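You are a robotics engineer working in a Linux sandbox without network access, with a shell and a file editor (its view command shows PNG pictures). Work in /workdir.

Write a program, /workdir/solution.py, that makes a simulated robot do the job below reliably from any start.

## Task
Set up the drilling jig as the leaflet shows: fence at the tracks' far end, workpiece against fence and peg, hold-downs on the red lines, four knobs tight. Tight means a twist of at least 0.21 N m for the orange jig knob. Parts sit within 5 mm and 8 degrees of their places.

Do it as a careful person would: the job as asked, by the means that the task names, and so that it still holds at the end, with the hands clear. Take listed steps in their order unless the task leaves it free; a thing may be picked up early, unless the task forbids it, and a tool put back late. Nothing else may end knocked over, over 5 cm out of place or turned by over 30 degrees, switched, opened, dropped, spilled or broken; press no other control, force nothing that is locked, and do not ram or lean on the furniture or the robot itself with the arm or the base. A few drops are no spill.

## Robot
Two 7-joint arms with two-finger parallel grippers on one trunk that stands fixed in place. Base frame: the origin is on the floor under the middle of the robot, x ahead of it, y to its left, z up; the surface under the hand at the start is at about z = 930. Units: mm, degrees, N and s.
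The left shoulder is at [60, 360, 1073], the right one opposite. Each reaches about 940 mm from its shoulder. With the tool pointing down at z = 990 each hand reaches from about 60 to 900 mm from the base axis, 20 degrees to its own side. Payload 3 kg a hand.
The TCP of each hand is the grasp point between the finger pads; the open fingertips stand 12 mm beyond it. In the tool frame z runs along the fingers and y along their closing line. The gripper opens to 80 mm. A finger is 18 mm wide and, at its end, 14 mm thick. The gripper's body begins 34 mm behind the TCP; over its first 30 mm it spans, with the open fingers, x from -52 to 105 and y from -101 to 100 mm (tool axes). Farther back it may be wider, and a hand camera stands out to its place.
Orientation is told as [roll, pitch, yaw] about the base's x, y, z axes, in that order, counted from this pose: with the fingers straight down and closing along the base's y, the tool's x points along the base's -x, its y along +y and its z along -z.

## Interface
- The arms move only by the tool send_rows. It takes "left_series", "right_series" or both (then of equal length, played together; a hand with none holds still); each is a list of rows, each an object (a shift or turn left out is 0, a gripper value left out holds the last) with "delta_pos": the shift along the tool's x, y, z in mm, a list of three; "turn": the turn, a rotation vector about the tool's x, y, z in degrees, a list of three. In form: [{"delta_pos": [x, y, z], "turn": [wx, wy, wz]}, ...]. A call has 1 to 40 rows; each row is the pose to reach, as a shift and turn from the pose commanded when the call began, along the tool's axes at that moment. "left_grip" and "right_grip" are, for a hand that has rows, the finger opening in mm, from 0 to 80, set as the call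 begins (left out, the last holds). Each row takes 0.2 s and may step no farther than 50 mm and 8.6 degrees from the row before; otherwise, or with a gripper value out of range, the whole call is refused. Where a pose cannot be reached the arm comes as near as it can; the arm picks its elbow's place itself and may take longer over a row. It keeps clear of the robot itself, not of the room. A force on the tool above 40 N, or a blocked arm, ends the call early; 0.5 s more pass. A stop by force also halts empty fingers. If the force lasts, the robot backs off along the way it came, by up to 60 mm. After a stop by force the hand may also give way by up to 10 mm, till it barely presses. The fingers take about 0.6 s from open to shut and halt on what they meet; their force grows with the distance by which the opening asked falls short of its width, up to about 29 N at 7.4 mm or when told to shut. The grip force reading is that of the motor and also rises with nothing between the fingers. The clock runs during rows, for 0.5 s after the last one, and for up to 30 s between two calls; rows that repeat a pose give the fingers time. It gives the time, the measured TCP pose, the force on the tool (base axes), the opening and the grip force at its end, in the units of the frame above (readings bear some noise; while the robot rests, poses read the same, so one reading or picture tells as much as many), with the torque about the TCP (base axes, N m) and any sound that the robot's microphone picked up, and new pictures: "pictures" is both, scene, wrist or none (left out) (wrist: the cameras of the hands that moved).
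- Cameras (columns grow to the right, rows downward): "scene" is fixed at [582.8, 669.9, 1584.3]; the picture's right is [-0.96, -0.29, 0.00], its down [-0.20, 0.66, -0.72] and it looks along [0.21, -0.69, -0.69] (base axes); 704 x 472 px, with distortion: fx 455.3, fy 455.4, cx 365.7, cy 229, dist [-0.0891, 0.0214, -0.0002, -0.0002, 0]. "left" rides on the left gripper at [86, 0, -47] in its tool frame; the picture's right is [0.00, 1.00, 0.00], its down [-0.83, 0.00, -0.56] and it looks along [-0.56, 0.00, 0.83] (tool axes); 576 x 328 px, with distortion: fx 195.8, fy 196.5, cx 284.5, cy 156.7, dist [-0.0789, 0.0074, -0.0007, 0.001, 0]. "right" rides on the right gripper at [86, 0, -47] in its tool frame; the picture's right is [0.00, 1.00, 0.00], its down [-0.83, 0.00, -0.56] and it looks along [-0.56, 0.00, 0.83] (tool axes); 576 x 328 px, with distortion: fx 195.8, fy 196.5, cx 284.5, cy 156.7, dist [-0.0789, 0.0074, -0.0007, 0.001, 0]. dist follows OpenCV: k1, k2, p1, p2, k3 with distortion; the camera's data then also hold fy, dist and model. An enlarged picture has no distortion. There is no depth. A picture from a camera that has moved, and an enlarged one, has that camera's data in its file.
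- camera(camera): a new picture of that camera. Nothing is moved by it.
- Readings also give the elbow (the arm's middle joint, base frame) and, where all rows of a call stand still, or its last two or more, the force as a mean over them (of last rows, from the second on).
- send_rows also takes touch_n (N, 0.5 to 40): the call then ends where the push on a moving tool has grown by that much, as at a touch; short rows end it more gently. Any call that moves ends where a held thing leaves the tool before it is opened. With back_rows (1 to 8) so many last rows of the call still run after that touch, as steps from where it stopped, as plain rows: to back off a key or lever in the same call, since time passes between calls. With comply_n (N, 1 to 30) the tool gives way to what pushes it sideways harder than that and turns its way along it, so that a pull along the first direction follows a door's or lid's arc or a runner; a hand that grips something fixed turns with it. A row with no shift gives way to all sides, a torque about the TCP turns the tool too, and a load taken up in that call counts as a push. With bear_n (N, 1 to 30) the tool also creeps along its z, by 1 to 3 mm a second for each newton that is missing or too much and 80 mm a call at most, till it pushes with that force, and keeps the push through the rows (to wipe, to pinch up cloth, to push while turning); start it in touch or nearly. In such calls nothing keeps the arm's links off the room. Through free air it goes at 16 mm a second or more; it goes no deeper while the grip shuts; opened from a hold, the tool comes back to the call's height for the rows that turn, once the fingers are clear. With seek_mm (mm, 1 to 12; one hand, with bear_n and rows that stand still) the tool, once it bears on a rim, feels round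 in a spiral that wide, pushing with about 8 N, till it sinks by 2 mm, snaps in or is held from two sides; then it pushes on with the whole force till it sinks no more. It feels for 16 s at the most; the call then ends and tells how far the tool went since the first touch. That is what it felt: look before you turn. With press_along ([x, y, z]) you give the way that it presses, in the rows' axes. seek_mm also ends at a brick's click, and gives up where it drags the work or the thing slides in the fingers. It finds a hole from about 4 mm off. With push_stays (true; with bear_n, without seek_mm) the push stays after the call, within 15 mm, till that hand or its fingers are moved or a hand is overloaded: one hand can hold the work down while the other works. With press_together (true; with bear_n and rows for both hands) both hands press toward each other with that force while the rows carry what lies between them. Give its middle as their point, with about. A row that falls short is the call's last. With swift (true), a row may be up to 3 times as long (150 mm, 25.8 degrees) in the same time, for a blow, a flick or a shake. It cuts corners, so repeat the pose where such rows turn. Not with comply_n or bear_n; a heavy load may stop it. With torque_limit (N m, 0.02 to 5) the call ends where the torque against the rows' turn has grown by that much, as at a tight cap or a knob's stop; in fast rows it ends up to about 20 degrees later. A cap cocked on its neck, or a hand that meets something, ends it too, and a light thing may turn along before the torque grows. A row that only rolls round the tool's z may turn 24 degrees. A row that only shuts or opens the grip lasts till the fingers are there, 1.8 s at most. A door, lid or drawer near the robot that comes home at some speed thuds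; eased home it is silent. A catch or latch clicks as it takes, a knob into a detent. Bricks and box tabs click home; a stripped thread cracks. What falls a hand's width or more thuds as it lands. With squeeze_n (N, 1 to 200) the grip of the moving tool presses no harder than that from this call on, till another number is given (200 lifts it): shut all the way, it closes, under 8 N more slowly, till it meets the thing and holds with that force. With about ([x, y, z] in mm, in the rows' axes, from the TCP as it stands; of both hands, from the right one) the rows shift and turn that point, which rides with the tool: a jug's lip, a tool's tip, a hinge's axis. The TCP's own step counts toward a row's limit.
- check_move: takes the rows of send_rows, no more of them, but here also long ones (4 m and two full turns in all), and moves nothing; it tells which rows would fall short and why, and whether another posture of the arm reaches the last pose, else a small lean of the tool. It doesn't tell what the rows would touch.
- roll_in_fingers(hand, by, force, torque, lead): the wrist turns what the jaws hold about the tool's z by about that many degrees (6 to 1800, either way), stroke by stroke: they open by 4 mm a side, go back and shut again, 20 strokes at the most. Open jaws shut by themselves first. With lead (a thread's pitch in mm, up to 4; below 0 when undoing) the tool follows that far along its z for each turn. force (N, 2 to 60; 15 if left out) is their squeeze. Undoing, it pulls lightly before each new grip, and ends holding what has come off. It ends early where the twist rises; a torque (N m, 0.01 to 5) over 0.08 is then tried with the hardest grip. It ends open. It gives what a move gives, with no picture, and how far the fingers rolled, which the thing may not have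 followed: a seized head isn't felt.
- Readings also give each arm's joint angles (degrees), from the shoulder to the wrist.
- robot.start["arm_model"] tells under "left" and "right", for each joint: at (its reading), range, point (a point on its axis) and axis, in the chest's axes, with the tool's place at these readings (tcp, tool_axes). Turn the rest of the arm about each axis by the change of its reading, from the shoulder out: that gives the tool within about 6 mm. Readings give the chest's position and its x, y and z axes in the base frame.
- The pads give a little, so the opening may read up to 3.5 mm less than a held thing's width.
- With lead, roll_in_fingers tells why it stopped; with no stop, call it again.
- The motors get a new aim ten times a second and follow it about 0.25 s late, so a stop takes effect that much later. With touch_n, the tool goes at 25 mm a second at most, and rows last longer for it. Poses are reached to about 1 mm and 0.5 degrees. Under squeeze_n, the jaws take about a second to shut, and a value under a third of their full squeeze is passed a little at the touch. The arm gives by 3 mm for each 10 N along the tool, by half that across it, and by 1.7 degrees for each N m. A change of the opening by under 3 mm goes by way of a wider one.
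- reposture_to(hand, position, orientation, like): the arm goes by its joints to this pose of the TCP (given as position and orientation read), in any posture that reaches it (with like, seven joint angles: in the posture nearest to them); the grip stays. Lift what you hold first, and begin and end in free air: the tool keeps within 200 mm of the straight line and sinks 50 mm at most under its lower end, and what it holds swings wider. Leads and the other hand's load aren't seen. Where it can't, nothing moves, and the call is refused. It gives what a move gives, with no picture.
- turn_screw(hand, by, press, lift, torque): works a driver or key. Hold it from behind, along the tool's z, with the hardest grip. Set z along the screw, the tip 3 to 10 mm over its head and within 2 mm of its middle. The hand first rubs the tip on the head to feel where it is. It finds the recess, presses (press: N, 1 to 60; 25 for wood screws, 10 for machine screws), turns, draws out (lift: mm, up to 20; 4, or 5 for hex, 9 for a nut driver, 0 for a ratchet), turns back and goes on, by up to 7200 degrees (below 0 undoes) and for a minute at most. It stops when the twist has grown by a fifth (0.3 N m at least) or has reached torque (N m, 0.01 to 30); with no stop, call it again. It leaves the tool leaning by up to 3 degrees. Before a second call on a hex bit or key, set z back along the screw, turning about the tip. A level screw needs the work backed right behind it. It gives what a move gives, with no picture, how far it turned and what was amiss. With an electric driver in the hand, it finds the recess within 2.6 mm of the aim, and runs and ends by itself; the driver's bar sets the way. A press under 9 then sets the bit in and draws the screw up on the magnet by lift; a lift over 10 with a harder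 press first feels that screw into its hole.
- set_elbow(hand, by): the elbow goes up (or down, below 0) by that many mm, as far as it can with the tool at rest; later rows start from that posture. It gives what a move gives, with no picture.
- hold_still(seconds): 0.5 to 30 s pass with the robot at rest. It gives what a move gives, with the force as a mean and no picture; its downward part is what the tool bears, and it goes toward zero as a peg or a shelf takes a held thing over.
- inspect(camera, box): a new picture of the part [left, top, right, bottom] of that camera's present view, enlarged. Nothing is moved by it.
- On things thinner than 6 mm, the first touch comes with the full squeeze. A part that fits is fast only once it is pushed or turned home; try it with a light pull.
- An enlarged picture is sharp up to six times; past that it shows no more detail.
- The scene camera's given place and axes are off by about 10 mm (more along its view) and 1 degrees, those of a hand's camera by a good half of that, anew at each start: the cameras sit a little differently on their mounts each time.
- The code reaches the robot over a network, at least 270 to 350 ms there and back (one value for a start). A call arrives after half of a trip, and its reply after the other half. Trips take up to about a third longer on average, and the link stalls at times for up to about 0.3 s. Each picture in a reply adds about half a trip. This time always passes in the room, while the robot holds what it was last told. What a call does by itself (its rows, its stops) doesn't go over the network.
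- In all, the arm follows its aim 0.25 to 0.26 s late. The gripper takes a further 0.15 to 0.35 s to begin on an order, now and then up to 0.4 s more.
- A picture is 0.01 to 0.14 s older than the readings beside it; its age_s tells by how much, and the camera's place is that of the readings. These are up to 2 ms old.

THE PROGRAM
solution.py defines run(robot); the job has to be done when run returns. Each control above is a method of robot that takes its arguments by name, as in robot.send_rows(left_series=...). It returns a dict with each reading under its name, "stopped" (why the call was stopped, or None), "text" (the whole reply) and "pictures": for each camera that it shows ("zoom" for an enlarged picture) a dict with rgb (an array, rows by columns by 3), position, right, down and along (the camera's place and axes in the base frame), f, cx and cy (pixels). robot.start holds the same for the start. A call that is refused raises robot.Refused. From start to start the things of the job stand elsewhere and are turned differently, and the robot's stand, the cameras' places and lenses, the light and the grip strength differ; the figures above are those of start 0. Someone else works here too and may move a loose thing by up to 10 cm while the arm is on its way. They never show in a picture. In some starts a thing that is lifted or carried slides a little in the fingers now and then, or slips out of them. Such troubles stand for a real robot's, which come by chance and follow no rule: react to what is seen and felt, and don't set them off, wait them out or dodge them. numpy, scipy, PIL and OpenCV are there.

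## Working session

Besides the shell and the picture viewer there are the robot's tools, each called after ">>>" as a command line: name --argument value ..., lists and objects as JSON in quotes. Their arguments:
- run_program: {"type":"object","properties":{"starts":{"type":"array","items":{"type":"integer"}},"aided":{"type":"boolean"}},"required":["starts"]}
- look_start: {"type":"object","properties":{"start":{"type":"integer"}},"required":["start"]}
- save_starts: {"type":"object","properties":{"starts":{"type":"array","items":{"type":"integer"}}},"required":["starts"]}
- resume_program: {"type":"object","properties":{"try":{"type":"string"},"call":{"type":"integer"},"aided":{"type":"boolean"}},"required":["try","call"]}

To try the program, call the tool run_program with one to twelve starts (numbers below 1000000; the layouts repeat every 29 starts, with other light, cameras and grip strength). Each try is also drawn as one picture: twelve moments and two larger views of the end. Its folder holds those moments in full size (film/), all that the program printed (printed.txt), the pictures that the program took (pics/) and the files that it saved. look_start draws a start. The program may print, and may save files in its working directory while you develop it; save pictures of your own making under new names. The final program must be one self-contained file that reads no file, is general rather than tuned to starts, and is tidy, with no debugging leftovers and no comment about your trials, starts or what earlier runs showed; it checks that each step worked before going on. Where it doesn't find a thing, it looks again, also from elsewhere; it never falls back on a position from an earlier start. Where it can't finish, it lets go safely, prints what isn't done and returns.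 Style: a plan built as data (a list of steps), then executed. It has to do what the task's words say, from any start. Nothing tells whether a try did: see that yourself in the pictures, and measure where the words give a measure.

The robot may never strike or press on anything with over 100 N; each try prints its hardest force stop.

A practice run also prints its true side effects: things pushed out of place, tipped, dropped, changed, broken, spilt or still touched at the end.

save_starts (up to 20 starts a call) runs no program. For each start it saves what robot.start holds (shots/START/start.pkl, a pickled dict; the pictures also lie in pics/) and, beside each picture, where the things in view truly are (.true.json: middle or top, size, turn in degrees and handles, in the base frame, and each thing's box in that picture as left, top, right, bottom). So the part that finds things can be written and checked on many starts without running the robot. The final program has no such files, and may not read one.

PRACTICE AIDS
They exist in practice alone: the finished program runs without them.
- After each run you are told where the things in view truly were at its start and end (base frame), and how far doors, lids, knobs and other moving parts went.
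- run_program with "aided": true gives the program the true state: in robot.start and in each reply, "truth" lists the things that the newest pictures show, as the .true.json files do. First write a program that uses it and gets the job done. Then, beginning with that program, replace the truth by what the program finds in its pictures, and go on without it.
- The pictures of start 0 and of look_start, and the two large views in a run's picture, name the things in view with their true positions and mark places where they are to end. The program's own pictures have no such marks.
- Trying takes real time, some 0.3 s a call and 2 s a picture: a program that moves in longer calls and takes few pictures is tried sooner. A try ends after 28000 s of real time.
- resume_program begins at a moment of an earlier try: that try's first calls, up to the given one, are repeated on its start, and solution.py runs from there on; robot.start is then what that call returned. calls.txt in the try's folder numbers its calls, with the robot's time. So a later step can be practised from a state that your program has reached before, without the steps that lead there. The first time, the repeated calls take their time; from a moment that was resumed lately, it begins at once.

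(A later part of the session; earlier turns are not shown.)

>>> run_program --starts '[195,196,197,198,199,200,201,202,203,204,205,206]' --aided false

```text
start 195: the program ran to its end; ended at 1771 s after 894 calls; force stops 0; side effects: none; picture: runs/030_start195/film.png
truly, at the start (base frame, mm): stop peg middle [830.0, 360.0, 964.0], turned -170.0 degrees; walnut jig fence middle [715.0, 247.0, 958.0], turned 0.0 degrees; cherry workpiece middle [655.0, -169.0, 952.0], turned 0.0 degrees; hold-down arm middle [819.0, -183.0, 958.0], turned -134.0 degrees; hold-down arm middle [550.0, -274.0, 943.0], turned -129.0 degrees; track bolt middle [765.0, 441.0, 955.0], turned 159.0 degrees; track bolt middle [759.0, 330.0, 967.0], turned 144.0 degrees; track bolt middle [546.0, 438.0, 955.0], turned 58.0 degrees; track bolt middle [606.0, 390.0, 967.0], turned 92.0 degrees; orange jig knob middle [615.0, -245.0, 953.0], turned 180.0 degrees; orange jig knob middle [599.0, -385.0, 941.0], turned -24.0 degrees; orange jig knob middle [751.0, -283.0, 953.0], turned 14.0 degrees; orange jig knob middle [687.0, -381.0, 941.0], turned -107.0 degrees; drill table middle [710.0, 40.0, 960.0], turned -90.0 degrees; jig parts board middle [740.0, 40.0, 946.0], turned -90.0 degrees
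truly, at the end (base frame, mm): stop peg middle [758.0, 114.0, 980.0], turned 165.0 degrees; walnut jig fence middle [796.0, 41.0, 994.0], turned -90.0 degrees; cherry workpiece middle [743.0, 41.0, 988.0], turned 90.0 degrees; hold-down arm middle [731.0, 131.0, 994.0], turned 92.0 degrees; hold-down arm middle [729.0, -51.0, 994.0], turned -90.0 degrees; track bolt middle [796.0, -59.0, 993.0], turned 90.0 degrees; track bolt middle [795.0, 141.0, 993.0], turned 87.0 degrees; track bolt middle [728.0, -59.0, 993.0], turned 87.0 degrees; track bolt middle [730.0, 141.0, 993.0], turned 87.0 degrees; orange jig knob middle [795.0, 141.0, 1021.0], turned 86.0 degrees; orange jig knob middle [730.0, 140.0, 1021.0], turned 110.0 degrees; orange jig knob middle [796.0, -59.0, 1021.0], turned 175.0 degrees; orange jig knob middle [728.0, -59.0, 1021.0], turned 143.0 degrees; spare bar lamp middle [528.0, 767.0, 941.0], turned -172.0 degrees; long cardboard box middle [740.0, -680.0, 1030.0], turned -178.0 degrees
truly, parts that move: end chest second drawer slides from 0 (shut) to 420 (open) mm: 0 at the start, 0 to 0 on the way, 0 at the end
the jig is set up

start 196: the program ran to its end; ended at 1997 s after 959 calls; force stops 0; side effects: none; picture: runs/030_start196/film.png
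truly, at the start (base frame, mm): stop peg middle [945.0, 415.0, 964.0], turned 5.0 degrees; walnut jig fence middle [765.0, 297.0, 958.0], turned 0.0 degrees; cherry workpiece middle [705.0, -119.0, 952.0], turned 0.0 degrees; hold-down arm middle [618.0, -282.0, 944.0], turned 106.0 degrees; hold-down arm middle [916.0, -266.0, 949.0], turned -152.0 degrees; track bolt middle [789.0, 502.0, 955.0], turned -175.0 degrees; track bolt middle [800.0, 365.0, 967.0], turned -39.0 degrees; track bolt middle [583.0, 187.0, 955.0], turned -128.0 degrees; track bolt middle [734.0, 513.0, 955.0], turned -158.0 degrees; orange jig knob middle [665.0, -195.0, 953.0], turned 180.0 degrees; orange jig knob middle [687.0, -268.0, 953.0], turned 53.0 degrees; orange jig knob middle [825.0, -230.0, 953.0], turned 154.0 degrees; orange jig knob middle [715.0, -346.0, 941.0], turned 158.0 degrees; drill table middle [760.0, 90.0, 960.0], turned -90.0 degrees; jig parts board middle [790.0, 90.0, 946.0], turned -90.0 degrees
truly, at the end (base frame, mm): stop peg middle [807.0, 163.0, 980.0], turned -73.0 degrees; walnut jig fence middle [846.0, 90.0, 994.0], turned -89.0 degrees; cherry workpiece middle [793.0, 90.0, 988.0], turned -89.0 degrees; hold-down arm middle [783.0, -2.0, 994.0], turned -89.0 degrees; hold-down arm middle [780.0, 179.0, 994.0], turned 94.0 degrees; track bolt middle [778.0, 189.0, 993.0], turned 88.0 degrees; track bolt middle [847.0, -10.0, 993.0], turned -92.0 degrees; track bolt middle [844.0, 190.0, 993.0], turned -92.0 degrees; track bolt middle [784.0, -11.0, 993.0], turned 88.0 degrees; orange jig knob middle [844.0, 190.0, 1021.0], turned 26.0 degrees; orange jig knob middle [847.0, -10.0, 1021.0], turned 158.0 degrees; orange jig knob middle [784.0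, -11.0, 1021.0], turned -20.0 degrees; orange jig knob middle [778.0, 189.0, 1021.0], turned 177.0 degrees; end chest top drawer middle [564.0, -530.0, 785.0], slid to 0.0 (shut 0.0, open 420.0)
truly, parts that move: end chest top drawer slides from 0 (shut) to 420 (open) mm: 0 at the start, 0 to 0 on the way, 0 at the end
the jig is set up

start 197: the program ran to its end; ended at 2182 s after 1017 calls; force stops 0; side effects: none; picture: runs/030_start197/film.png
truly, at the start (base frame, mm): stop peg middle [772.0, 400.0, 938.0], turned 9.0 degrees; walnut jig fence middle [715.0, 197.0, 958.0], turned 0.0 degrees; cherry workpiece middle [655.0, -219.0, 952.0], turned 0.0 degrees; hold-down arm middle [678.0, -430.0, 937.0], turned -47.0 degrees; hold-down arm middle [823.0, -307.0, 949.0], turned 55.0 degrees; track bolt middle [733.0, 379.0, 955.0], turned -147.0 degrees; track bolt middle [522.0, 97.0, 937.0], turned 9.0 degrees; track bolt middle [883.0, 262.0, 967.0], turned 47.0 degrees; track bolt middle [515.0, 250.0, 937.0], turned 179.0 degrees; orange jig knob middle [578.0, -283.0, 953.0], turned 178.0 degrees; orange jig knob middle [637.0, -324.0, 953.0], turned -115.0 degrees; orange jig knob middle [718.0, -299.0, 953.0], turned 128.0 degrees; orange jig knob middle [714.0, -367.0, 953.0], turned 59.0 degrees; drill table middle [710.0, -10.0, 960.0], turned -90.0 degrees; jig parts board middle [740.0, -10.0, 946.0], turned -90.0 degrees
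truly, at the end (base frame, mm): stop peg middle [757.0, 64.0, 980.0], turned -135.0 degrees; walnut jig fence middle [794.0, -10.0, 994.0], turned 90.0 degrees; cherry workpiece middle [741.0, -9.0, 988.0], turned 90.0 degrees; hold-down arm middle [729.0, -101.0, 994.0], turned -90.0 degrees; hold-down arm middle [729.0, 80.0, 994.0], turned 90.0 degrees; track bolt middle [794.0, -110.0, 993.0], turned 87.0 degrees; track bolt middle [795.0, 90.0, 993.0], turned 87.0 degrees; track bolt middle [729.0, 90.0, 993.0], turned -93.0 degrees; track bolt middle [729.0, -110.0, 993.0], turned -93.0 degrees; orange jig knob middle [729.0, 90.0, 1021.0], turned -66.0 degrees; orange jig knob middle [729.0, -110.0, 1021.0], turned 132.0 degrees; orange jig knob middle [794.0, -110.0, 1021.0], turned -59.0 degrees; orange jig knob middle [795.0, 90.0, 1021.0], turned 41.0 degrees; spare bar lamp middle [527.0, 717.0, 941.0], turned -172.0 degrees
right hold-down: the hold slipped out of the fingers
the jig is set up

start 198: the program ran to its end; ended at 1734 s after 834 calls; force stops 0; side effects: none; picture: runs/030_start198/film.png
truly, at the start (base frame, mm): stop peg middle [780.0, 355.0, 964.0], turned -164.0 degrees; walnut jig fence middle [715.0, 197.0, 958.0], turned 0.0 degrees; cherry workpiece middle [655.0, -219.0, 952.0], turned 0.0 degrees; hold-down arm middle [604.0, -355.0, 949.0], turned 1.0 degrees; hold-down arm middle [777.0, -291.0, 949.0], turned 142.0 degrees; track bolt middle [679.0, 296.0, 967.0], turned -29.0 degrees; track bolt middle [534.0, 189.0, 955.0], turned -99.0 degrees; track bolt middle [686.0, 359.0, 967.0], turned -34.0 degrees; track bolt middle [852.0, 323.0, 967.0], turned 168.0 degrees; orange jig knob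 middle [615.0, -295.0, 953.0], turned -180.0 degrees; orange jig knob middle [634.0, -409.0, 941.0], turned 73.0 degrees; orange jig knob middle [686.0, -318.0, 953.0], turned 146.0 degrees; orange jig knob middle [766.0, -408.0, 941.0], turned 136.0 degrees; drill table middle [710.0, -10.0, 960.0], turned -90.0 degrees; jig parts board middle [740.0, -10.0, 946.0], turned -90.0 degrees
truly, at the end (base frame, mm): stop peg middle [759.0, 64.0, 980.0], turned -165.0 degrees; walnut jig fence middle [796.0, -9.0, 994.0], turned 90.0 degrees; cherry workpiece middle [694.0, -210.0, 952.0], turned 0.0 degrees; hold-down arm middle [604.0, -355.0, 949.0], turned 1.0 degrees; hold-down arm middle [772.0, -490.0, 937.0], turned 180.0 degrees; track bolt middle [797.0, -109.0, 993.0], turned -90.0 degrees; track bolt middle [731.0, 90.0, 992.0], turned -90.0 degrees; track bolt middle [796.0, 90.0, 993.0], turned -92.0 degrees; track bolt middle [733.0, -109.0, 992.0], turned 90.0 degrees; orange jig knob middle [711.0, -429.0, 941.0], turned -180.0 degrees; orange jig knob middle [634.0, -409.0, 941.0], turned 73.0 degrees; orange jig knob middle [797.0, -109.0, 1021.0], turned -47.0 degrees; orange jig knob middle [796.0, 90.0, 1021.0], turned 64.0 degrees; spare bar lamp middle [527.0, 717.0, 941.0], turned -172.0 degrees
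left fence knob: the knob slipped out of the fingers
workpiece: the work slipped out of the fingers
workpiece: no hand gets at it
workpiece: there is no work that can be taken
workpiece: there is no work that can be taken
workpiece: there is no work that can be taken
workpiece: there is no work that can be taken
workpiece: there is no work that can be taken
workpiece: there is no work that can be taken
workpiece: there is no work that can be taken
workpiece: there is no work that can be taken
giving up: workpiece failed 10 times
not done: workpiece, left hold-down, right hold-down, right clamp knob, left clamp knob

start 199: the program ran to its end; ended at 2010 s after 1015 calls; force stops 0; side effects: none; picture: runs/030_start199/film.png
truly, at the start (base frame, mm): stop peg middle [864.0, 379.0, 964.0], turned -9.0 degrees; walnut jig fence middle [715.0, 247.0, 958.0], turned 0.0 degrees; cherry workpiece middle [655.0, -169.0, 952.0], turned 0.0 degrees; hold-down arm middle [590.0, -404.0, 937.0], turned 12.0 degrees; hold-down arm middle [737.0, -318.0, 943.0], turned -72.0 degrees; track bolt middle [836.0, 333.0, 967.0], turned 16.0 degrees; track bolt middle [758.0, 362.0, 967.0], turned -94.0 degrees; track bolt middle [856.0, 11.0, 967.0], turned -180.0 degrees; track bolt middle [741.0, 309.0, 967.0], turned 154.0 degrees; orange jig knob middle [512.0, -269.0, 941.0], turned -68.0 degrees; orange jig knob middle [629.0, -322.0, 953.0], turned -123.0 degrees; orange jig knob middle [690.0, -245.0, 953.0], turned 180.0 degrees; orange jig knob middle [684.0, -410.0, 941.0], turned 100.0 degrees; drill table middle [710.0, 40.0, 960.0], turned -90.0 degrees; jig parts board middle [740.0, 40.0, 946.0], turned -90.0 degrees
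truly, at the end (base frame, mm): stop peg middle [758.0, 113.0, 980.0], turned -90.0 degrees; walnut jig fence middle [796.0, 39.0, 994.0], turned 90.0 degrees; cherry workpiece middle [743.0, 40.0, 988.0], turned 90.0 degrees; hold-down arm middle [729.0, -52.0, 994.0], turned -91.0 degrees; hold-down arm middle [731.0, 129.0, 994.0], turned 90.0 degrees; track bolt middle [729.0, -61.0, 993.0], turned 87.0 degrees; track bolt middle [796.0, 139.0, 993.0], turned -92.0 degrees; track bolt middle [730.0, 139.0, 993.0], turned 87.0 degrees; track bolt middle [795.0, -61.0, 993.0], turned 87.0 degrees; orange jig knob middle [730.0, 139.0, 1021.0], turned -168.0 degrees; orange jig knob middle [796.0, 139.0, 1021.0], turned 139.0 degrees; orange jig knob middle [795.0, -61.0, 1021.0], turned 8.0 degrees; orange jig knob middle [729.0, -61.0, 1021.0], turned -48.0 degrees; spare bar lamp middle [528.0, 767.0, 941.0], turned -172.0 degrees; long cardboard box middle [740.0, -680.0, 1030.0], turned -178.0 degrees
workpiece: the fingers met something on the way down
the jig is set up

start 200: the program ran to its end; ended at 1861 s after 917 calls; force stops 0; side effects: none; picture: runs/030_start200/film.png
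truly, at the start (base frame, mm): stop peg middle [755.0, 409.0, 964.0], turned -30.0 degrees; walnut jig fence middle [697.0, 258.0, 958.0], turned -176.0 degrees; cherry workpiece middle [655.0, -169.0, 952.0], turned 0.0 degrees; hold-down arm middle [839.0, -235.0, 949.0], turned -30.0 degrees; hold-down arm middle [792.0, -341.0, 943.0], turned -165.0 degrees; track bolt middle [880.0, 327.0, 967.0], turned -59.0 degrees; track bolt middle [838.0, 406.0, 967.0], turned 122.0 degrees; track bolt middle [906.0, 150.0, 967.0], turned -47.0 degrees; track bolt middle [570.0, 317.0, 967.0], turned 75.0 degrees; orange jig knob middle [542.0, -262.0, 941.0], turned 101.0 degrees; orange jig knob middle [570.0, -369.0, 941.0], turned 11.0 degrees; orange jig knob middle [675.0, -284.0, 953.0], turned -145.0 degrees; orange jig knob middle [651.0, -359.0, 941.0], turned -92.0 degrees; drill table middle [710.0, 40.0, 960.0], turned -90.0 degrees; jig parts board middle [740.0, 40.0, 946.0], turned -90.0 degrees
truly, at the end (base frame, mm): stop peg middle [758.0, 113.0, 980.0], turned -61.0 degrees; walnut jig fence middle [794.0, 39.0, 994.0], turned -90.0 degrees; cherry workpiece middle [741.0, 40.0, 988.0], turned -90.0 degrees; hold-down arm middle [730.0, 130.0, 994.0], turned 90.0 degrees; hold-down arm middle [729.0, -51.0, 994.0], turned -90.0 degrees; track bolt middle [730.0, 140.0, 993.0], turned 87.0 degrees; track bolt middle [793.0, -61.0, 993.0], turned 87.0 degrees; track bolt middle [728.0, -60.0, 993.0], turned 87.0 degrees; track bolt middle [795.0, 139.0, 993.0], turned 87.0 degrees; orange jig knob middle [728.0, -60.0, 1021.0], turned 61.0 degrees; orange jig knob middle [795.0, 139.0, 1021.0], turned -21.0 degrees; orange jig knob middle [793.0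, -61.0, 1021.0], turned -20.0 degrees; orange jig knob middle [730.0, 140.0, 1021.0], turned 37.0 degrees; end chest top drawer middle [514.0, -580.0, 785.0], slid to 0.0 (shut 0.0, open 420.0); spare bar lamp middle [528.0, 767.0, 941.0], turned -172.0 degrees; long cardboard box middle [740.0, -680.0, 1030.0], turned -178.0 degrees
truly, parts that move: end chest top drawer slides from 0 (shut) to 420 (open) mm: 0 at the start, 0 to 0 on the way, 0 at the end; end chest second drawer slides from 0 (shut) to 420 (open) mm: 0 at the start, 0 to 0 on the way, 0 at the end
the jig is set up

start 201: the program ran to its end; ended at 2239 s after 1102 calls; force stops 0; side effects: none; picture: runs/030_start201/film.png
truly, at the start (base frame, mm): stop peg middle [829.0, 386.0, 952.0], turned -65.0 degrees; walnut jig fence middle [765.0, 197.0, 958.0], turned 0.0 degrees; cherry workpiece middle [705.0, -219.0, 952.0], turned 0.0 degrees; hold-down arm middle [584.0, -377.0, 942.0], turned 93.0 degrees; hold-down arm middle [864.0, -341.0, 949.0], turned -21.0 degrees; track bolt middle [616.0, 297.0, 967.0], turned 41.0 degrees; track bolt middle [582.0, 119.0, 955.0], turned -144.0 degrees; track bolt middle [639.0, 407.0, 938.0], turned 0.0 degrees; track bolt middle [912.0, 45.0, 967.0], turned 39.0 degrees; orange jig knob middle [665.0, -295.0, 953.0], turned -180.0 degrees; orange jig knob middle [666.0, -416.0, 945.0], turned -11.0 degrees; orange jig knob middle [769.0, -292.0, 953.0], turned -81.0 degrees; orange jig knob middle [846.0, -408.0, 941.0], turned 90.0 degrees; drill table middle [760.0, -10.0, 960.0], turned -90.0 degrees; jig parts board middle [790.0, -10.0, 946.0], turned -90.0 degrees
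truly, at the end (base frame, mm): stop peg middle [809.0, 62.0, 980.0], turned -13.0 degrees; walnut jig fence middle [846.0, -12.0, 994.0], turned -90.0 degrees; cherry workpiece middle [793.0, -12.0, 988.0], turned 90.0 degrees; hold-down arm middle [782.0, -103.0, 994.0], turned -90.0 degrees; hold-down arm middle [781.0, 79.0, 994.0], turned 89.0 degrees; track bolt middle [783.0, 88.0, 993.0], turned 88.0 degrees; track bolt middle [846.0, 88.0, 993.0], turned -92.0 degrees; track bolt middle [782.0, -112.0, 993.0], turned -92.0 degrees; track bolt middle [847.0, -112.0, 993.0], turned 88.0 degrees; orange jig knob middle [782.0, -112.0, 1021.0], turned 72.0 degrees; orange jig knob middle [783.0, 88.0, 1021.0], turned 53.0 degrees; orange jig knob middle [847.0, -112.0, 1021.0], turned 48.0 degrees; orange jig knob middle [846.0, 88.0, 1021.0], turned 39.0 degrees; spare bar lamp middle [577.0, 717.0, 941.0], turned -172.0 degrees; end chest top drawer middle [564.0, -630.0, 785.0], slid to 0.0 (shut 0.0, open 420.0)
truly, parts that move: end chest top drawer slides from 0 (shut) to 420 (open) mm: 0 at the start, 0 to 0 on the way, 0 at the end
the jig is set up

start 202: the program ran to its end; ended at 1903 s after 944 calls; force stops 0; side effects: none; picture: runs/030_start202/film.png
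truly, at the start (base frame, mm): stop peg middle [779.0, 442.0, 952.0], turned 166.0 degrees; walnut jig fence middle [715.0, 247.0, 958.0], turned 0.0 degrees; cherry workpiece middle [655.0, -169.0, 952.0], turned 0.0 degrees; hold-down arm middle [643.0, -423.0, 937.0], turned 85.0 degrees; hold-down arm middle [528.0, -347.0, 937.0], turned 95.0 degrees; track bolt middle [745.0, 348.0, 967.0], turned 104.0 degrees; track bolt middle [761.0, 400.0, 967.0], turned -67.0 degrees; track bolt middle [664.0, 460.0, 938.0], turned -2.0 degrees; track bolt middle [520.0, 391.0, 938.0], turned -91.0 degrees; orange jig knob middle [523.0, -221.0, 941.0], turned -138.0 degrees; orange jig knob middle [588.0, -295.0, 953.0], turned 82.0 degrees; orange jig knob middle [690.0, -245.0, 953.0], turned 180.0 degrees; orange jig knob middle [690.0, -310.0, 953.0], turned 180.0 degrees; drill table middle [710.0, 40.0, 960.0], turned -90.0 degrees; jig parts board middle [740.0, 40.0, 946.0], turned -90.0 degrees
truly, at the end (base frame, mm): stop peg middle [758.0, 113.0, 980.0], turned 174.0 degrees; walnut jig fence middle [794.0, 38.0, 994.0], turned -90.0 degrees; cherry workpiece middle [741.0, 39.0, 988.0], turned 90.0 degrees; hold-down arm middle [732.0, 130.0, 994.0], turned 90.0 degrees; hold-down arm middle [729.0, -52.0, 994.0], turned -90.0 degrees; track bolt middle [794.0, -61.0, 993.0], turned 87.0 degrees; track bolt middle [796.0, 139.0, 993.0], turned -93.0 degrees; track bolt middle [729.0, -61.0, 993.0], turned -93.0 degrees; track bolt middle [731.0, 139.0, 993.0], turned 87.0 degrees; orange jig knob middle [731.0, 139.0, 1021.0], turned 131.0 degrees; orange jig knob middle [729.0, -61.0, 1021.0], turned -37.0 degrees; orange jig knob middle [796.0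, 139.0, 1021.0], turned 115.0 degrees; orange jig knob middle [794.0, -61.0, 1021.0], turned -14.0 degrees; end chest top drawer middle [514.0, -580.0, 785.0], slid to 0.0 (shut 0.0, open 420.0); spare bar lamp middle [527.0, 767.0, 941.0], turned -172.0 degrees; long cardboard box middle [740.0, -680.0, 1030.0], turned -178.0 degrees
truly, parts that move: end chest top drawer slides from 0 (shut) to 420 (open) mm: 0 at the start, 0 to 0 on the way, 0 at the end; end chest second drawer slides from 0 (shut) to 420 (open) mm: 0 at the start, 0 to 0 on the way, 0 at the end
the jig is set up

start 203: the program ran to its end; ended at 1921 s after 912 calls; force stops 0; side effects: none; picture: runs/030_start203/film.png
truly, at the start (base frame, mm): stop peg middle [769.0, 349.0, 964.0], turned 142.0 degrees; walnut jig fence middle [715.0, 197.0, 958.0], turned 0.0 degrees; cherry workpiece middle [670.0, -234.0, 952.0], turned -24.0 degrees; hold-down arm middle [544.0, -384.0, 942.0], turned -41.0 degrees; hold-down arm middle [827.0, -276.0, 949.0], turned -166.0 degrees; track bolt middle [650.0, 385.0, 955.0], turned -16.0 degrees; track bolt middle [869.0, 334.0, 967.0], turned 39.0 degrees; track bolt middle [572.0, 270.0, 967.0], turned -109.0 degrees; track bolt middle [855.0, 35.0, 967.0], turned -89.0 degrees; orange jig knob middle [562.0, -288.0, 953.0], turned 174.0 degrees; orange jig knob middle [585.0, -452.0, 941.0], turned 25.0 degrees; orange jig knob middle [658.0, -320.0, 953.0], turned -105.0 degrees; orange jig knob middle [734.0, -421.0, 941.0], turned 99.0 degrees; drill table middle [710.0, -10.0, 960.0], turned -90.0 degrees; jig parts board middle [740.0, -10.0, 946.0], turned -90.0 degrees
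truly, at the end (base frame, mm): stop peg middle [758.0, 64.0, 980.0], turned 114.0 degrees; walnut jig fence middle [795.0, -10.0, 994.0], turned 89.0 degrees; cherry workpiece middle [742.0, -9.0, 988.0], turned 90.0 degrees; hold-down arm middle [731.0, -100.0, 994.0], turned -90.0 degrees; hold-down arm middle [730.0, 81.0, 994.0], turned 89.0 degrees; track bolt middle [795.0, -110.0, 993.0], turned -93.0 degrees; track bolt middle [730.0, -110.0, 993.0], turned -93.0 degrees; track bolt middle [730.0, 90.0, 993.0], turned -93.0 degrees; track bolt middle [795.0, 90.0, 993.0], turned 88.0 degrees; orange jig knob middle [730.0, -109.0, 1021.0], turned 58.0 degrees; orange jig knob middle [730.0, 90.0, 1021.0], turned 173.0 degrees; orange jig knob middle [795.0, 90.0, 1021.0], turned -110.0 degrees; orange jig knob middle [795.0, -110.0, 1021.0], turned -53.0 degrees; spare bar lamp middle [527.0, 717.0, 941.0], turned -172.0 degrees
the jig is set up

start 204: the program ran to its end; ended at 1808 s after 901 calls; force stops 0; side effects: none; picture: runs/030_start204/film.png
truly, at the start (base frame, mm): stop peg middle [900.0, 240.0, 964.0], turned 117.0 degrees; walnut jig fence middle [715.0, 147.0, 958.0], turned 0.0 degrees; cherry workpiece middle [655.0, -269.0, 952.0], turned 0.0 degrees; hold-down arm middle [666.0, -488.0, 937.0], turned 39.0 degrees; hold-down arm middle [791.0, -325.0, 949.0], turned -126.0 degrees; track bolt middle [530.0, 123.0, 955.0], turned -22.0 degrees; track bolt middle [592.0, 357.0, 955.0], turned 155.0 degrees; track bolt middle [681.0, 358.0, 937.0], turned 89.0 degrees; track bolt middle [522.0, 235.0, 955.0], turned -10.0 degrees; orange jig knob middle [507.0, -296.0, 941.0], turned -170.0 degrees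; orange jig knob middle [540.0, -426.0, 941.0], turned 168.0 degrees; orange jig knob middle [622.0, -374.0, 953.0], turned -111.0 degrees; orange jig knob middle [690.0, -410.0, 953.0], turned -180.0 degrees; drill table middle [710.0, -60.0, 960.0], turned -90.0 degrees; jig parts board middle [740.0, -60.0, 946.0], turned -90.0 degrees
truly, at the end (base frame, mm): stop peg middle [758.0, 13.0, 980.0], turned 35.0 degrees; walnut jig fence middle [795.0, -60.0, 994.0], turned 89.0 degrees; cherry workpiece middle [742.0, -60.0, 988.0], turned 90.0 degrees; hold-down arm middle [730.0, 30.0, 994.0], turned 89.0 degrees; hold-down arm middle [729.0, -151.0, 994.0], turned -90.0 degrees; track bolt middle [795.0, 40.0, 993.0], turned -93.0 degrees; track bolt middle [795.0, -160.0, 993.0], turned 87.0 degrees; track bolt middle [730.0, -160.0, 993.0], turned -93.0 degrees; track bolt middle [731.0, 40.0, 993.0], turned -93.0 degrees; orange jig knob middle [731.0, 40.0, 1021.0], turned 112.0 degrees; orange jig knob middle [730.0, -160.0, 1021.0], turned 65.0 degrees; orange jig knob middle [795.0, 40.0, 1021.0], turned -12.0 degrees; orange jig knob middle [795.0, -160.0, 1021.0], turned 83.0 degrees; spare bar lamp middle [527.0, 667.0, 941.0], turned -172.0 degrees
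truly, parts that move: end chest top drawer slides from 0 (shut) to 420 (open) mm: 0 at the start, 0 to 0 on the way, 0 at the end; end chest second drawer slides from 0 (shut) to 420 (open) mm: 0 at the start, 0 to 0 on the way, 0 at the end
the jig is set up

start 205: the program ran to its end; ended at 1656 s after 827 calls; force stops 0; side effects: none; picture: runs/030_start205/film.png
truly, at the start (base frame, mm): stop peg middle [850.0, 257.0, 964.0], turned -127.0 degrees; walnut jig fence middle [760.0, 157.0, 958.0], turned 179.0 degrees; cherry workpiece middle [655.0, -269.0, 952.0], turned 0.0 degrees; hold-down arm middle [534.0, -338.0, 943.0], turned 166.0 degrees; hold-down arm middle [840.0, -377.0, 949.0], turned 92.0 degrees; track bolt middle [842.0, 218.0, 967.0], turned 16.0 degrees; track bolt middle [556.0, 330.0, 955.0], turned 60.0 degrees; track bolt middle [519.0, 91.0, 955.0], turned -96.0 degrees; track bolt middle [761.0, 307.0, 967.0], turned -146.0 degrees; orange jig knob middle [615.0, -345.0, 953.0], turned 180.0 degrees; orange jig knob middle [550.0, -452.0, 941.0], turned -124.0 degrees; orange jig knob middle [754.0, -385.0, 953.0], turned -144.0 degrees; orange jig knob middle [683.0, -505.0, 941.0], turned -80.0 degrees; drill table middle [710.0, -60.0, 960.0], turned -90.0 degrees; jig parts board middle [740.0, -60.0, 946.0], turned -90.0 degrees
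truly, at the end (base frame, mm): stop peg middle [757.0, 12.0, 980.0], turned 114.0 degrees; walnut jig fence middle [793.0, -61.0, 994.0], turned -90.0 degrees; cherry workpiece middle [740.0, -61.0, 988.0], turned 90.0 degrees; hold-down arm middle [729.0, 29.0, 994.0], turned 89.0 degrees; hold-down arm middle [727.0, -152.0, 994.0], turned -89.0 degrees; track bolt middle [727.0, -161.0, 993.0], turned -93.0 degrees; track bolt middle [729.0, 38.0, 993.0], turned 89.0 degrees; track bolt middle [794.0, 38.0, 993.0], turned -93.0 degrees; track bolt middle [792.0, -162.0, 993.0], turned 87.0 degrees; orange jig knob middle [727.0, -161.0, 1021.0], turned 53.0 degrees; orange jig knob middle [729.0, 38.0, 1021.0], turned 37.0 degrees; orange jig knob middle [792.0, -162.0, 1021.0], turned 98.0 degrees; orange jig knob middle [794.0, 38.0, 1021.0], turned 57.0 degrees; spare bar lamp middle [528.0, 667.0, 941.0], turned -172.0 degrees
the jig is set up

start 206: the program ran to its end; ended at 1828 s after 880 calls; force stops 0; side effects: none; picture: runs/030_start206/film.png
truly, at the start (base frame, mm): stop peg middle [810.0, 436.0, 964.0], turned 169.0 degrees; walnut jig fence middle [715.0, 297.0, 958.0], turned 0.0 degrees; cherry workpiece middle [655.0, -119.0, 952.0], turned 0.0 degrees; hold-down arm middle [610.0, -332.0, 937.0], turned -124.0 degrees; hold-down arm middle [835.0, -267.0, 949.0], turned 142.0 degrees; track bolt middle [672.0, 346.0, 967.0], turned 78.0 degrees; track bolt middle [779.0, 493.0, 955.0], turned -111.0 degrees; track bolt middle [730.0, 512.0, 955.0], turned -46.0 degrees; track bolt middle [579.0, 398.0, 967.0], turned -52.0 degrees; orange jig knob middle [534.0, -200.0, 945.0], turned -70.0 degrees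; orange jig knob middle [537.0, -311.0, 941.0], turned 17.0 degrees; orange jig knob middle [690.0, -195.0, 953.0], turned 180.0 degrees; orange jig knob middle [703.0, -332.0, 941.0], turned -57.0 degrees; drill table middle [710.0, 90.0, 960.0], turned -90.0 degrees; jig parts board middle [740.0, 90.0, 946.0], turned -90.0 degrees
truly, at the end (base frame, mm): stop peg middle [758.0, 164.0, 980.0], turned 136.0 degrees; walnut jig fence middle [795.0, 90.0, 994.0], turned -90.0 degrees; cherry workpiece middle [742.0, 91.0, 988.0], turned -90.0 degrees; hold-down arm middle [729.0, -1.0, 994.0], turned -90.0 degrees; hold-down arm middle [730.0, 182.0, 994.0], turned 89.0 degrees; track bolt middle [729.0, 190.0, 993.0], turned 87.0 degrees; track bolt middle [795.0, 190.0, 993.0], turned -93.0 degrees; track bolt middle [795.0, -10.0, 993.0], turned -93.0 degrees; track bolt middle [729.0, -10.0, 993.0], turned -93.0 degrees; orange jig knob middle [729.0, 190.0, 1021.0], turned -129.0 degrees; orange jig knob middle [729.0, -10.0, 1021.0], turned -98.0 degrees; orange jig knob middle [795.0, 190.0, 1021.0], turned 22.0 degrees; orange jig knob middle [795.0, -10.0, 1021.0], turned 120.0 degrees; end chest top drawer middle [514.0, -530.0, 785.0], slid to 0.0 (shut 0.0, open 420.0); long cardboard box middle [740.0, -630.0, 1030.0], turned -178.0 degrees
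truly, parts that move: end chest top drawer slides from 0 (shut) to 420 (open) mm: 0 at the start, 0 to 0 on the way, 0 at the end; end chest second drawer slides from 0 (shut) to 420 (open) mm: 0 at the start, 0 to 0 on the way, 0 at the end
the jig is set up
```

```bash
cd /workdir; ls; ls runs/030_start198 | head; cat runs/030_start198/printed.txt; wc -l runs/030_start198/calls.txt; ls runs/030_start198/pics | wc -l; cmp solution.py dev/final_029.py && echo same
```

```text
dev
pics
runs
shots
solution.py
src
src_022
src_023
src_024
src_025
src_027
src_028
src_029
start0
calls.txt
film
film.png
pics
printed.txt
solution.py
left fence knob: the knob slipped out of the fingers
workpiece: the work slipped out of the fingers
workpiece: no hand gets at it
workpiece: there is no work that can be taken
workpiece: there is no work that can be taken
workpiece: there is no work that can be taken
workpiece: there is no work that can be taken
workpiece: there is no work that can be taken
workpiece: there is no work that can be taken
workpiece: there is no work that can be taken
workpiece: there is no work that can be taken
giving up: workpiece failed 10 times
not done: workpiece, left hold-down, right hold-down, right clamp knob, left clamp knob
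834 runs/030_start198/calls.txt
412
same
```

```bash
cd /workdir; wc -l src/*; cat src/h_skills.py
```

```text
   187 src/a_geometry.py
   109 src/b_parts.py
   311 src/c_vision.py
   104 src/d_room.py
   231 src/e_hand.py
   317 src/f_cell.py
   164 src/g_plan.py
   242 src/h_skills.py
   391 src/i_jobs.py
    97 src/j_run.py
  2153 total


# ---------------------------------------------------------------- taking, setting down and pushing

# Where to try next if a part stands on a rim: along the pads, and along their closing line.
NUDGES = [(0, 0), (1.2, 0), (-1.2, 0), (0, 0), (0, 1.2), (0, -1.2), (2.4, 0), (-2.4, 0),
          (1.6, 1.6), (-1.6, -1.6), (1.6, -1.6), (-1.6, 1.6)]


def opening(ground, tool, width):
    """How far the fingers open round a part: less where there is little room."""
    gaps = width + np.linspace(PLAY, LEAST_PLAY, 4)
    return gaps[np.r_[np.isfinite(ground.crowding(np.array([tool] * 3), gaps[:3] + 2)), True].argmax()]


def close_on(hand, tool, width):
    """Lower the open fingers round something and shut them."""
    gap = hand.gap
    if not hand.slide(tool, 4, touch_n=5):
        hand.settle(tool, 1)
    elif distance(hand.at, tool)[0] > 3.2:
        raise Trouble('the fingers met something on the way down')
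    hand.set_fingers(0)
    if abs(hand.gap + 1 - width) > 3.2:
        hand.set_fingers(gap)
        raise Trouble('the fingers did not find the part')


def pick(cell, thing, move):
    hand, tool = cell.last_grip = move.hand, move.start @ move.grip
    cell.go(hand, shift(HOVER * Z) @ tool, opening(cell.ground(thing), tool, move.width))
    cell.confirm(thing, hand)
    close_on(hand, squared_up(thing) @ move.grip, move.width)
    x, _, z, _, pitch, _ = difference(hand.at, squared_up(thing) @ move.grip)
    hand.source = hand.at
    hand.load, hand.held = thing, shift(x, 0, z) @ turn(pitch * Y) @ inverse(move.grip)


def comes_up(hand, touch=9):
    """Lift the load a little; False if something holds it."""
    return not hand.slide(shift(6 * Z) @ hand.aim, 1.5, touch_n=touch)


def release(cell, hand):
    gap = opening(cell.ground(), hand.at, hand.gap + 1)
    hand.load.pose, hand.load.views = hand.at @ hand.held, []
    hand.load = None
    hand.set_fingers(gap)


def line_up(cell, hand, goal, nudge=(0, 0)):
    """Bring the load to a pose in free air, allowing for how it now sits in the fingers."""
    above = shift(8 * Z) @ goal @ inverse(hand.held)
    if (distance(hand.aim, above) > (20, 12)).any():
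        cell.go(hand, hand.within_reach(above))
    cell.check_load(hand)
    tool = goal @ inverse(hand.held)
    tool = shift(nudge[0] * np.cross(tool[:3, 1], Z) + nudge[1] * tool[:3, 1]) @ tool
    if not np.isfinite(cell.ground().crowding(tool[None], np.array([hand.gap]))[0] + hand.strain(shift(-5 * Z) @ tool)):
        raise Trouble(f'the {hand.load.kind} has slid too far in the fingers')
    if hand.slide(tool, 4, touch_n=8):
        raise Trouble(f'something is in the way of the {hand.load.kind}')
    hand.settle(tool)


def lower(hand, depth, touch):
    """Feel the load down by up to depth mm and a little more; gives how much of the depth is left."""
    start = hand.at[2, 3]
    hand.slide(shift(-(depth + 3) * Z) @ hand.aim, 1 if depth < 30 else 1.25, touch_n=touch)
    return hand.at[2, 3] - start + depth


def set_down(cell, hand, goal):
    line_up(cell, hand, shift(9 * Z) @ goal)
    lower(hand, 9, 2.5)
    release(cell, hand)


def put_back(cell, hand):
    """Set the load down where it was taken from; if it is held fast, let go of it."""
    if comes_up(hand):
        tool = squared_up(hand.load) @ inverse(hand.held)
        if not np.isfinite(hand.costs(cell.ground(), tool[None], hand.gap + LEAST_PLAY)[0]):
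            tool = hand.source
        cell.go(hand, hand.within_reach(shift(15 * Z) @ tool))
        lower(hand, 13, 2.5)
    release(cell, hand)


def take(cell, thing, seats, regrips, guess):
    """Look closely at a thing from where a guessed move would take it, then plan again and grip it; gives the move."""
    cell.last_grip = guess.hand, guess.start @ guess.grip
    if not cell.relocate(thing, *cell.last_grip):
        raise Trouble(f'the {thing.kind} is no longer where it lay')
    move = first_possible(cell, moves(cell, thing, seats, regrips))
    pick(cell, thing, move)
    return move


def set_aside(cell, thing, clear_of):
    """Put a loose thing down beside the table, away from a point; False if there is no way to."""
    grips = handling(thing.kind)
    poses = grips.lay_bys(cell.board[1], cell.ground(thing), thing.middle, clear_of)

    def seats(ground):
        return poses, grips.efforts(cell.hands.values(), ground, poses) + lean_of(np.array(poses))[:, None, None] / 20

    for guess in moves(cell, thing, seats, 0)[:1] if poses else []:
        move = take(cell, thing, seats, 0, guess)
        if not comes_up(move.hand):
            raise Trouble(f'the {thing.kind} does not come up')
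        set_down(cell, move.hand, move.goal)
        return True
    return False


def slip_over(cell, hand, goal, rise, touch):
    """Lower the load into or over its place, feeling round if it stands on a rim."""
    gripped = hand.held
    for tried, nudge in enumerate(NUDGES):
        hand.held = gripped
        line_up(cell, hand, shift(rise * Z) @ goal, nudge)
        left = lower(hand, rise, touch)
        if left < min(2.5 + 2.5 * tried, 12):
            return
        hand.slide(shift((rise - left + 2) * Z) @ hand.aim, 4)
    raise Trouble(f'the {hand.load.kind} does not go down into its place')


def pusher(cell, thing, point, way, travel, twists=range(0, 360, 90)):
    """The hand and the pose in which its shut fingertips meet a thing over a point at its foot; None without room."""
    ground, aside, top = cell.ground(thing), np.cross(Z, way), apply(thing.pose, thing.shape.corners)[:, 2].max()
    tools, rises = [], []
    for twist, forward, sideways, rise in grid(twists, (0, 10, 20, 30, 40), span(30, 15), (2.6, 7, 12)):
        tool = turn(sideways * way - forward * aside) @ turn((heading(way) + twist) * Z) @ DOWN
        tool[2, 3] = point[2] + rise - apply(tool, FINGERS)[:, 2].min()
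        tips = apply(tool, FINGERS)
        tips = tips[tips[:, 2] < top]
        if len(tips):
            lead = tips[tips @ way > (tips @ way).max() - 1.5]
            tools.append(shift((point - lead.mean(0) + way / 2) * (1, 1, 0)) @ tool)
            rises.append(lead[:, 2].min() - point[2])
    tools, options = np.array(tools), []
    path = np.array([shift(along * way) @ tools for along in np.linspace(-9, travel + 2, 6)])
    for hand in cell.hands.values():
        costs = hand.costs(ground, path, 0).max(0) + hand.costs(cell.ground(), path[0], 0) / 4 + np.array(rises) / 3
        options.append((costs.min() + 2 * hand.parked, hand, tools[costs.argmin()]))
    cost, hand, tool = min(options, key=lambda option: option[0])
    return (hand, tool) if np.isfinite(cost) else None


def push(cell, thing, point, way, travel, to_stop=False, twists=range(0, 360, 90), force=8):
    """Push a thing by travel mm, or a little farther to a stop; True if it was felt to stop."""
    hand, tool = pusher(cell, thing, point, way, travel, twists) or (None, None)
    if hand is None:
        raise Trouble(f'there is no room to push the {thing.kind}')
    start = shift(-9 * way) @ tool
    cell.go(hand, hand.within_reach(shift(12 * Z) @ start), 0)
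    if hand.slide(start, 3, touch_n=4):
        raise Trouble('the fingers met something on the way down')
    hand.settle(start, 1.2)
    stopped = (hand.slide(shift((travel - 4) * way) @ tool, 4, touch_n=force)
               or hand.slide(shift((travel + 3 * to_stop) * way) @ tool, .5, touch_n=3 if to_stop else force - 2))
    thing.pose, thing.views = shift(max((place_of(hand.at) - place_of(tool)) @ way, 0) * way) @ thing.pose, []
    hand.slide(shift(4 * (Z - way)) @ hand.aim, 3)
    return stopped


def make_room(cell, thing):
    """Push a thing that the fingers can't get round to where they best can, or tip it over; False if there is no way."""
    ground = cell.ground(thing)
    points = apply(thing.pose, thing.shape.edges[:, 0])
    middle, along = points.mean(0), heading(np.linalg.svd((points - points.mean(0))[:, :2], full_matrices=False)[2][0])
    block = thing.kind in ('fence', 'work')
    on_edge = block and abs(thing.pose[2, 2]) < .5
    angles = np.add.outer([along] if block else [along, heading(cell.table[:, 0])], range(0, 360, 90)).ravel()
    height = points[:, 2].max() - 12 if on_edge else points[:, 2].min()
    options, now = [], taking_cost(cell, thing, ground)
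    for travel, angle in grid([35], angles[1::2]) if on_edge else grid((30, 45, 70, 100, 140, 180), angles):
        way, aside = turn(angle * Z)[:3, :2].T
        back = ((points - middle) @ way)[abs((points - middle) @ aside) < 10].min()
        point = np.r_[(middle + back * way)[:2], height]
        free = ground.above(points + np.linspace(4, travel, 12)[:, None, None] * way, -1).min() > -2
        cost = 0 if on_edge else max(taking_cost(cell, thing, ground, part * way) for part in (travel - 8, travel))
        if free and cost < now - 1 and pusher(cell, thing, point, way, travel):
            options.append((cost + travel / 40, point, way, travel))
    if options:
        push(cell, thing, *min(options, key=lambda option: option[0])[1:], force=22)
    return bool(options)


# ---------------------------------------------------------------- turning

def wind(hand, axis, degrees, step, lead=0, **options):
    """Turn the hand clockwise round an upright axis, sinking by lead mm a turn; True if a torque ended it."""
    angles = np.linspace(0, degrees, int(np.ceil(abs(degrees) / step)) + 1)
    poses = [shift(-lead * angle / 360 * Z) @ turn(-angle * Z, axis) @ hand.aim for angle in angles]
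    return hand.follow(poses, swift=step > 8, **options)


class Strokes:
    """A hand on a knob. It turns the knob any distance by taking new grips within the stroke that the arm allows."""
    WIDTH = 30.8
    OPEN = WIDTH + PLAY

    def __init__(self, hand, knob, seat, tool, stroke, into):
        self.hand, self.knob, self.seat, self.stroke = hand, knob, seat, stroke
        self.start = heading(tool[:, 1]) + into
        angles = np.r_[0:-into:-15, -into:stroke - into + 1:15]
        if not hand.can_follow([turn(-angle * Z, place_of(knob.pose)) @ tool for angle in angles]):
            raise Trouble(f'the {hand.name} hand cannot turn the knob from there')
        close_on(hand, tool, self.WIDTH)

    @property
    def angle(self):
        """How far into its stroke the hand is."""
        return (self.start - heading(self.hand.aim[:, 1]) + 45) % 360 - 45

    def turn(self, degrees, step=17, **options):
        """Turn the knob clockwise, step degrees a row; True if a torque ended it."""
        hand, knob, way = self.hand, self.knob, np.sign(degrees)
        while way * degrees > 1:
            spent = way * (self.stroke * (way > 0) - self.angle) < 5
            if spent:
                wind(hand, place_of(knob.pose), -way * self.stroke, 24, gap=self.OPEN)
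            before, lead = self.angle, PITCH * (way < 0 or knob.pose[2, 3] > self.seat)
            stopped = wind(hand, place_of(knob.pose), np.clip(degrees, -before, self.stroke - before), step, lead,
                           gap=0 if spent else None, **options)
            turned = self.angle - before
            knob.pose = shift(-lead * turned / 360 * Z) @ knob.pose @ turn(-turned * Z)
            degrees -= turned
            if hand.gap < self.WIDTH - 5:
                raise Trouble('the knob is not between the fingers')
            if stopped:
                return True
        return False

    def draw(self, offset):
        """Slide the knob, with its bolt and what that carries, as far as it goes freely."""
        before = place_of(self.hand.aim)
        self.hand.slide(shift(offset) @ self.hand.aim, .5, touch_n=4)
        self.knob.pose = shift((place_of(self.hand.aim) - before) * (1, 1, 0)) @ self.knob.pose
```

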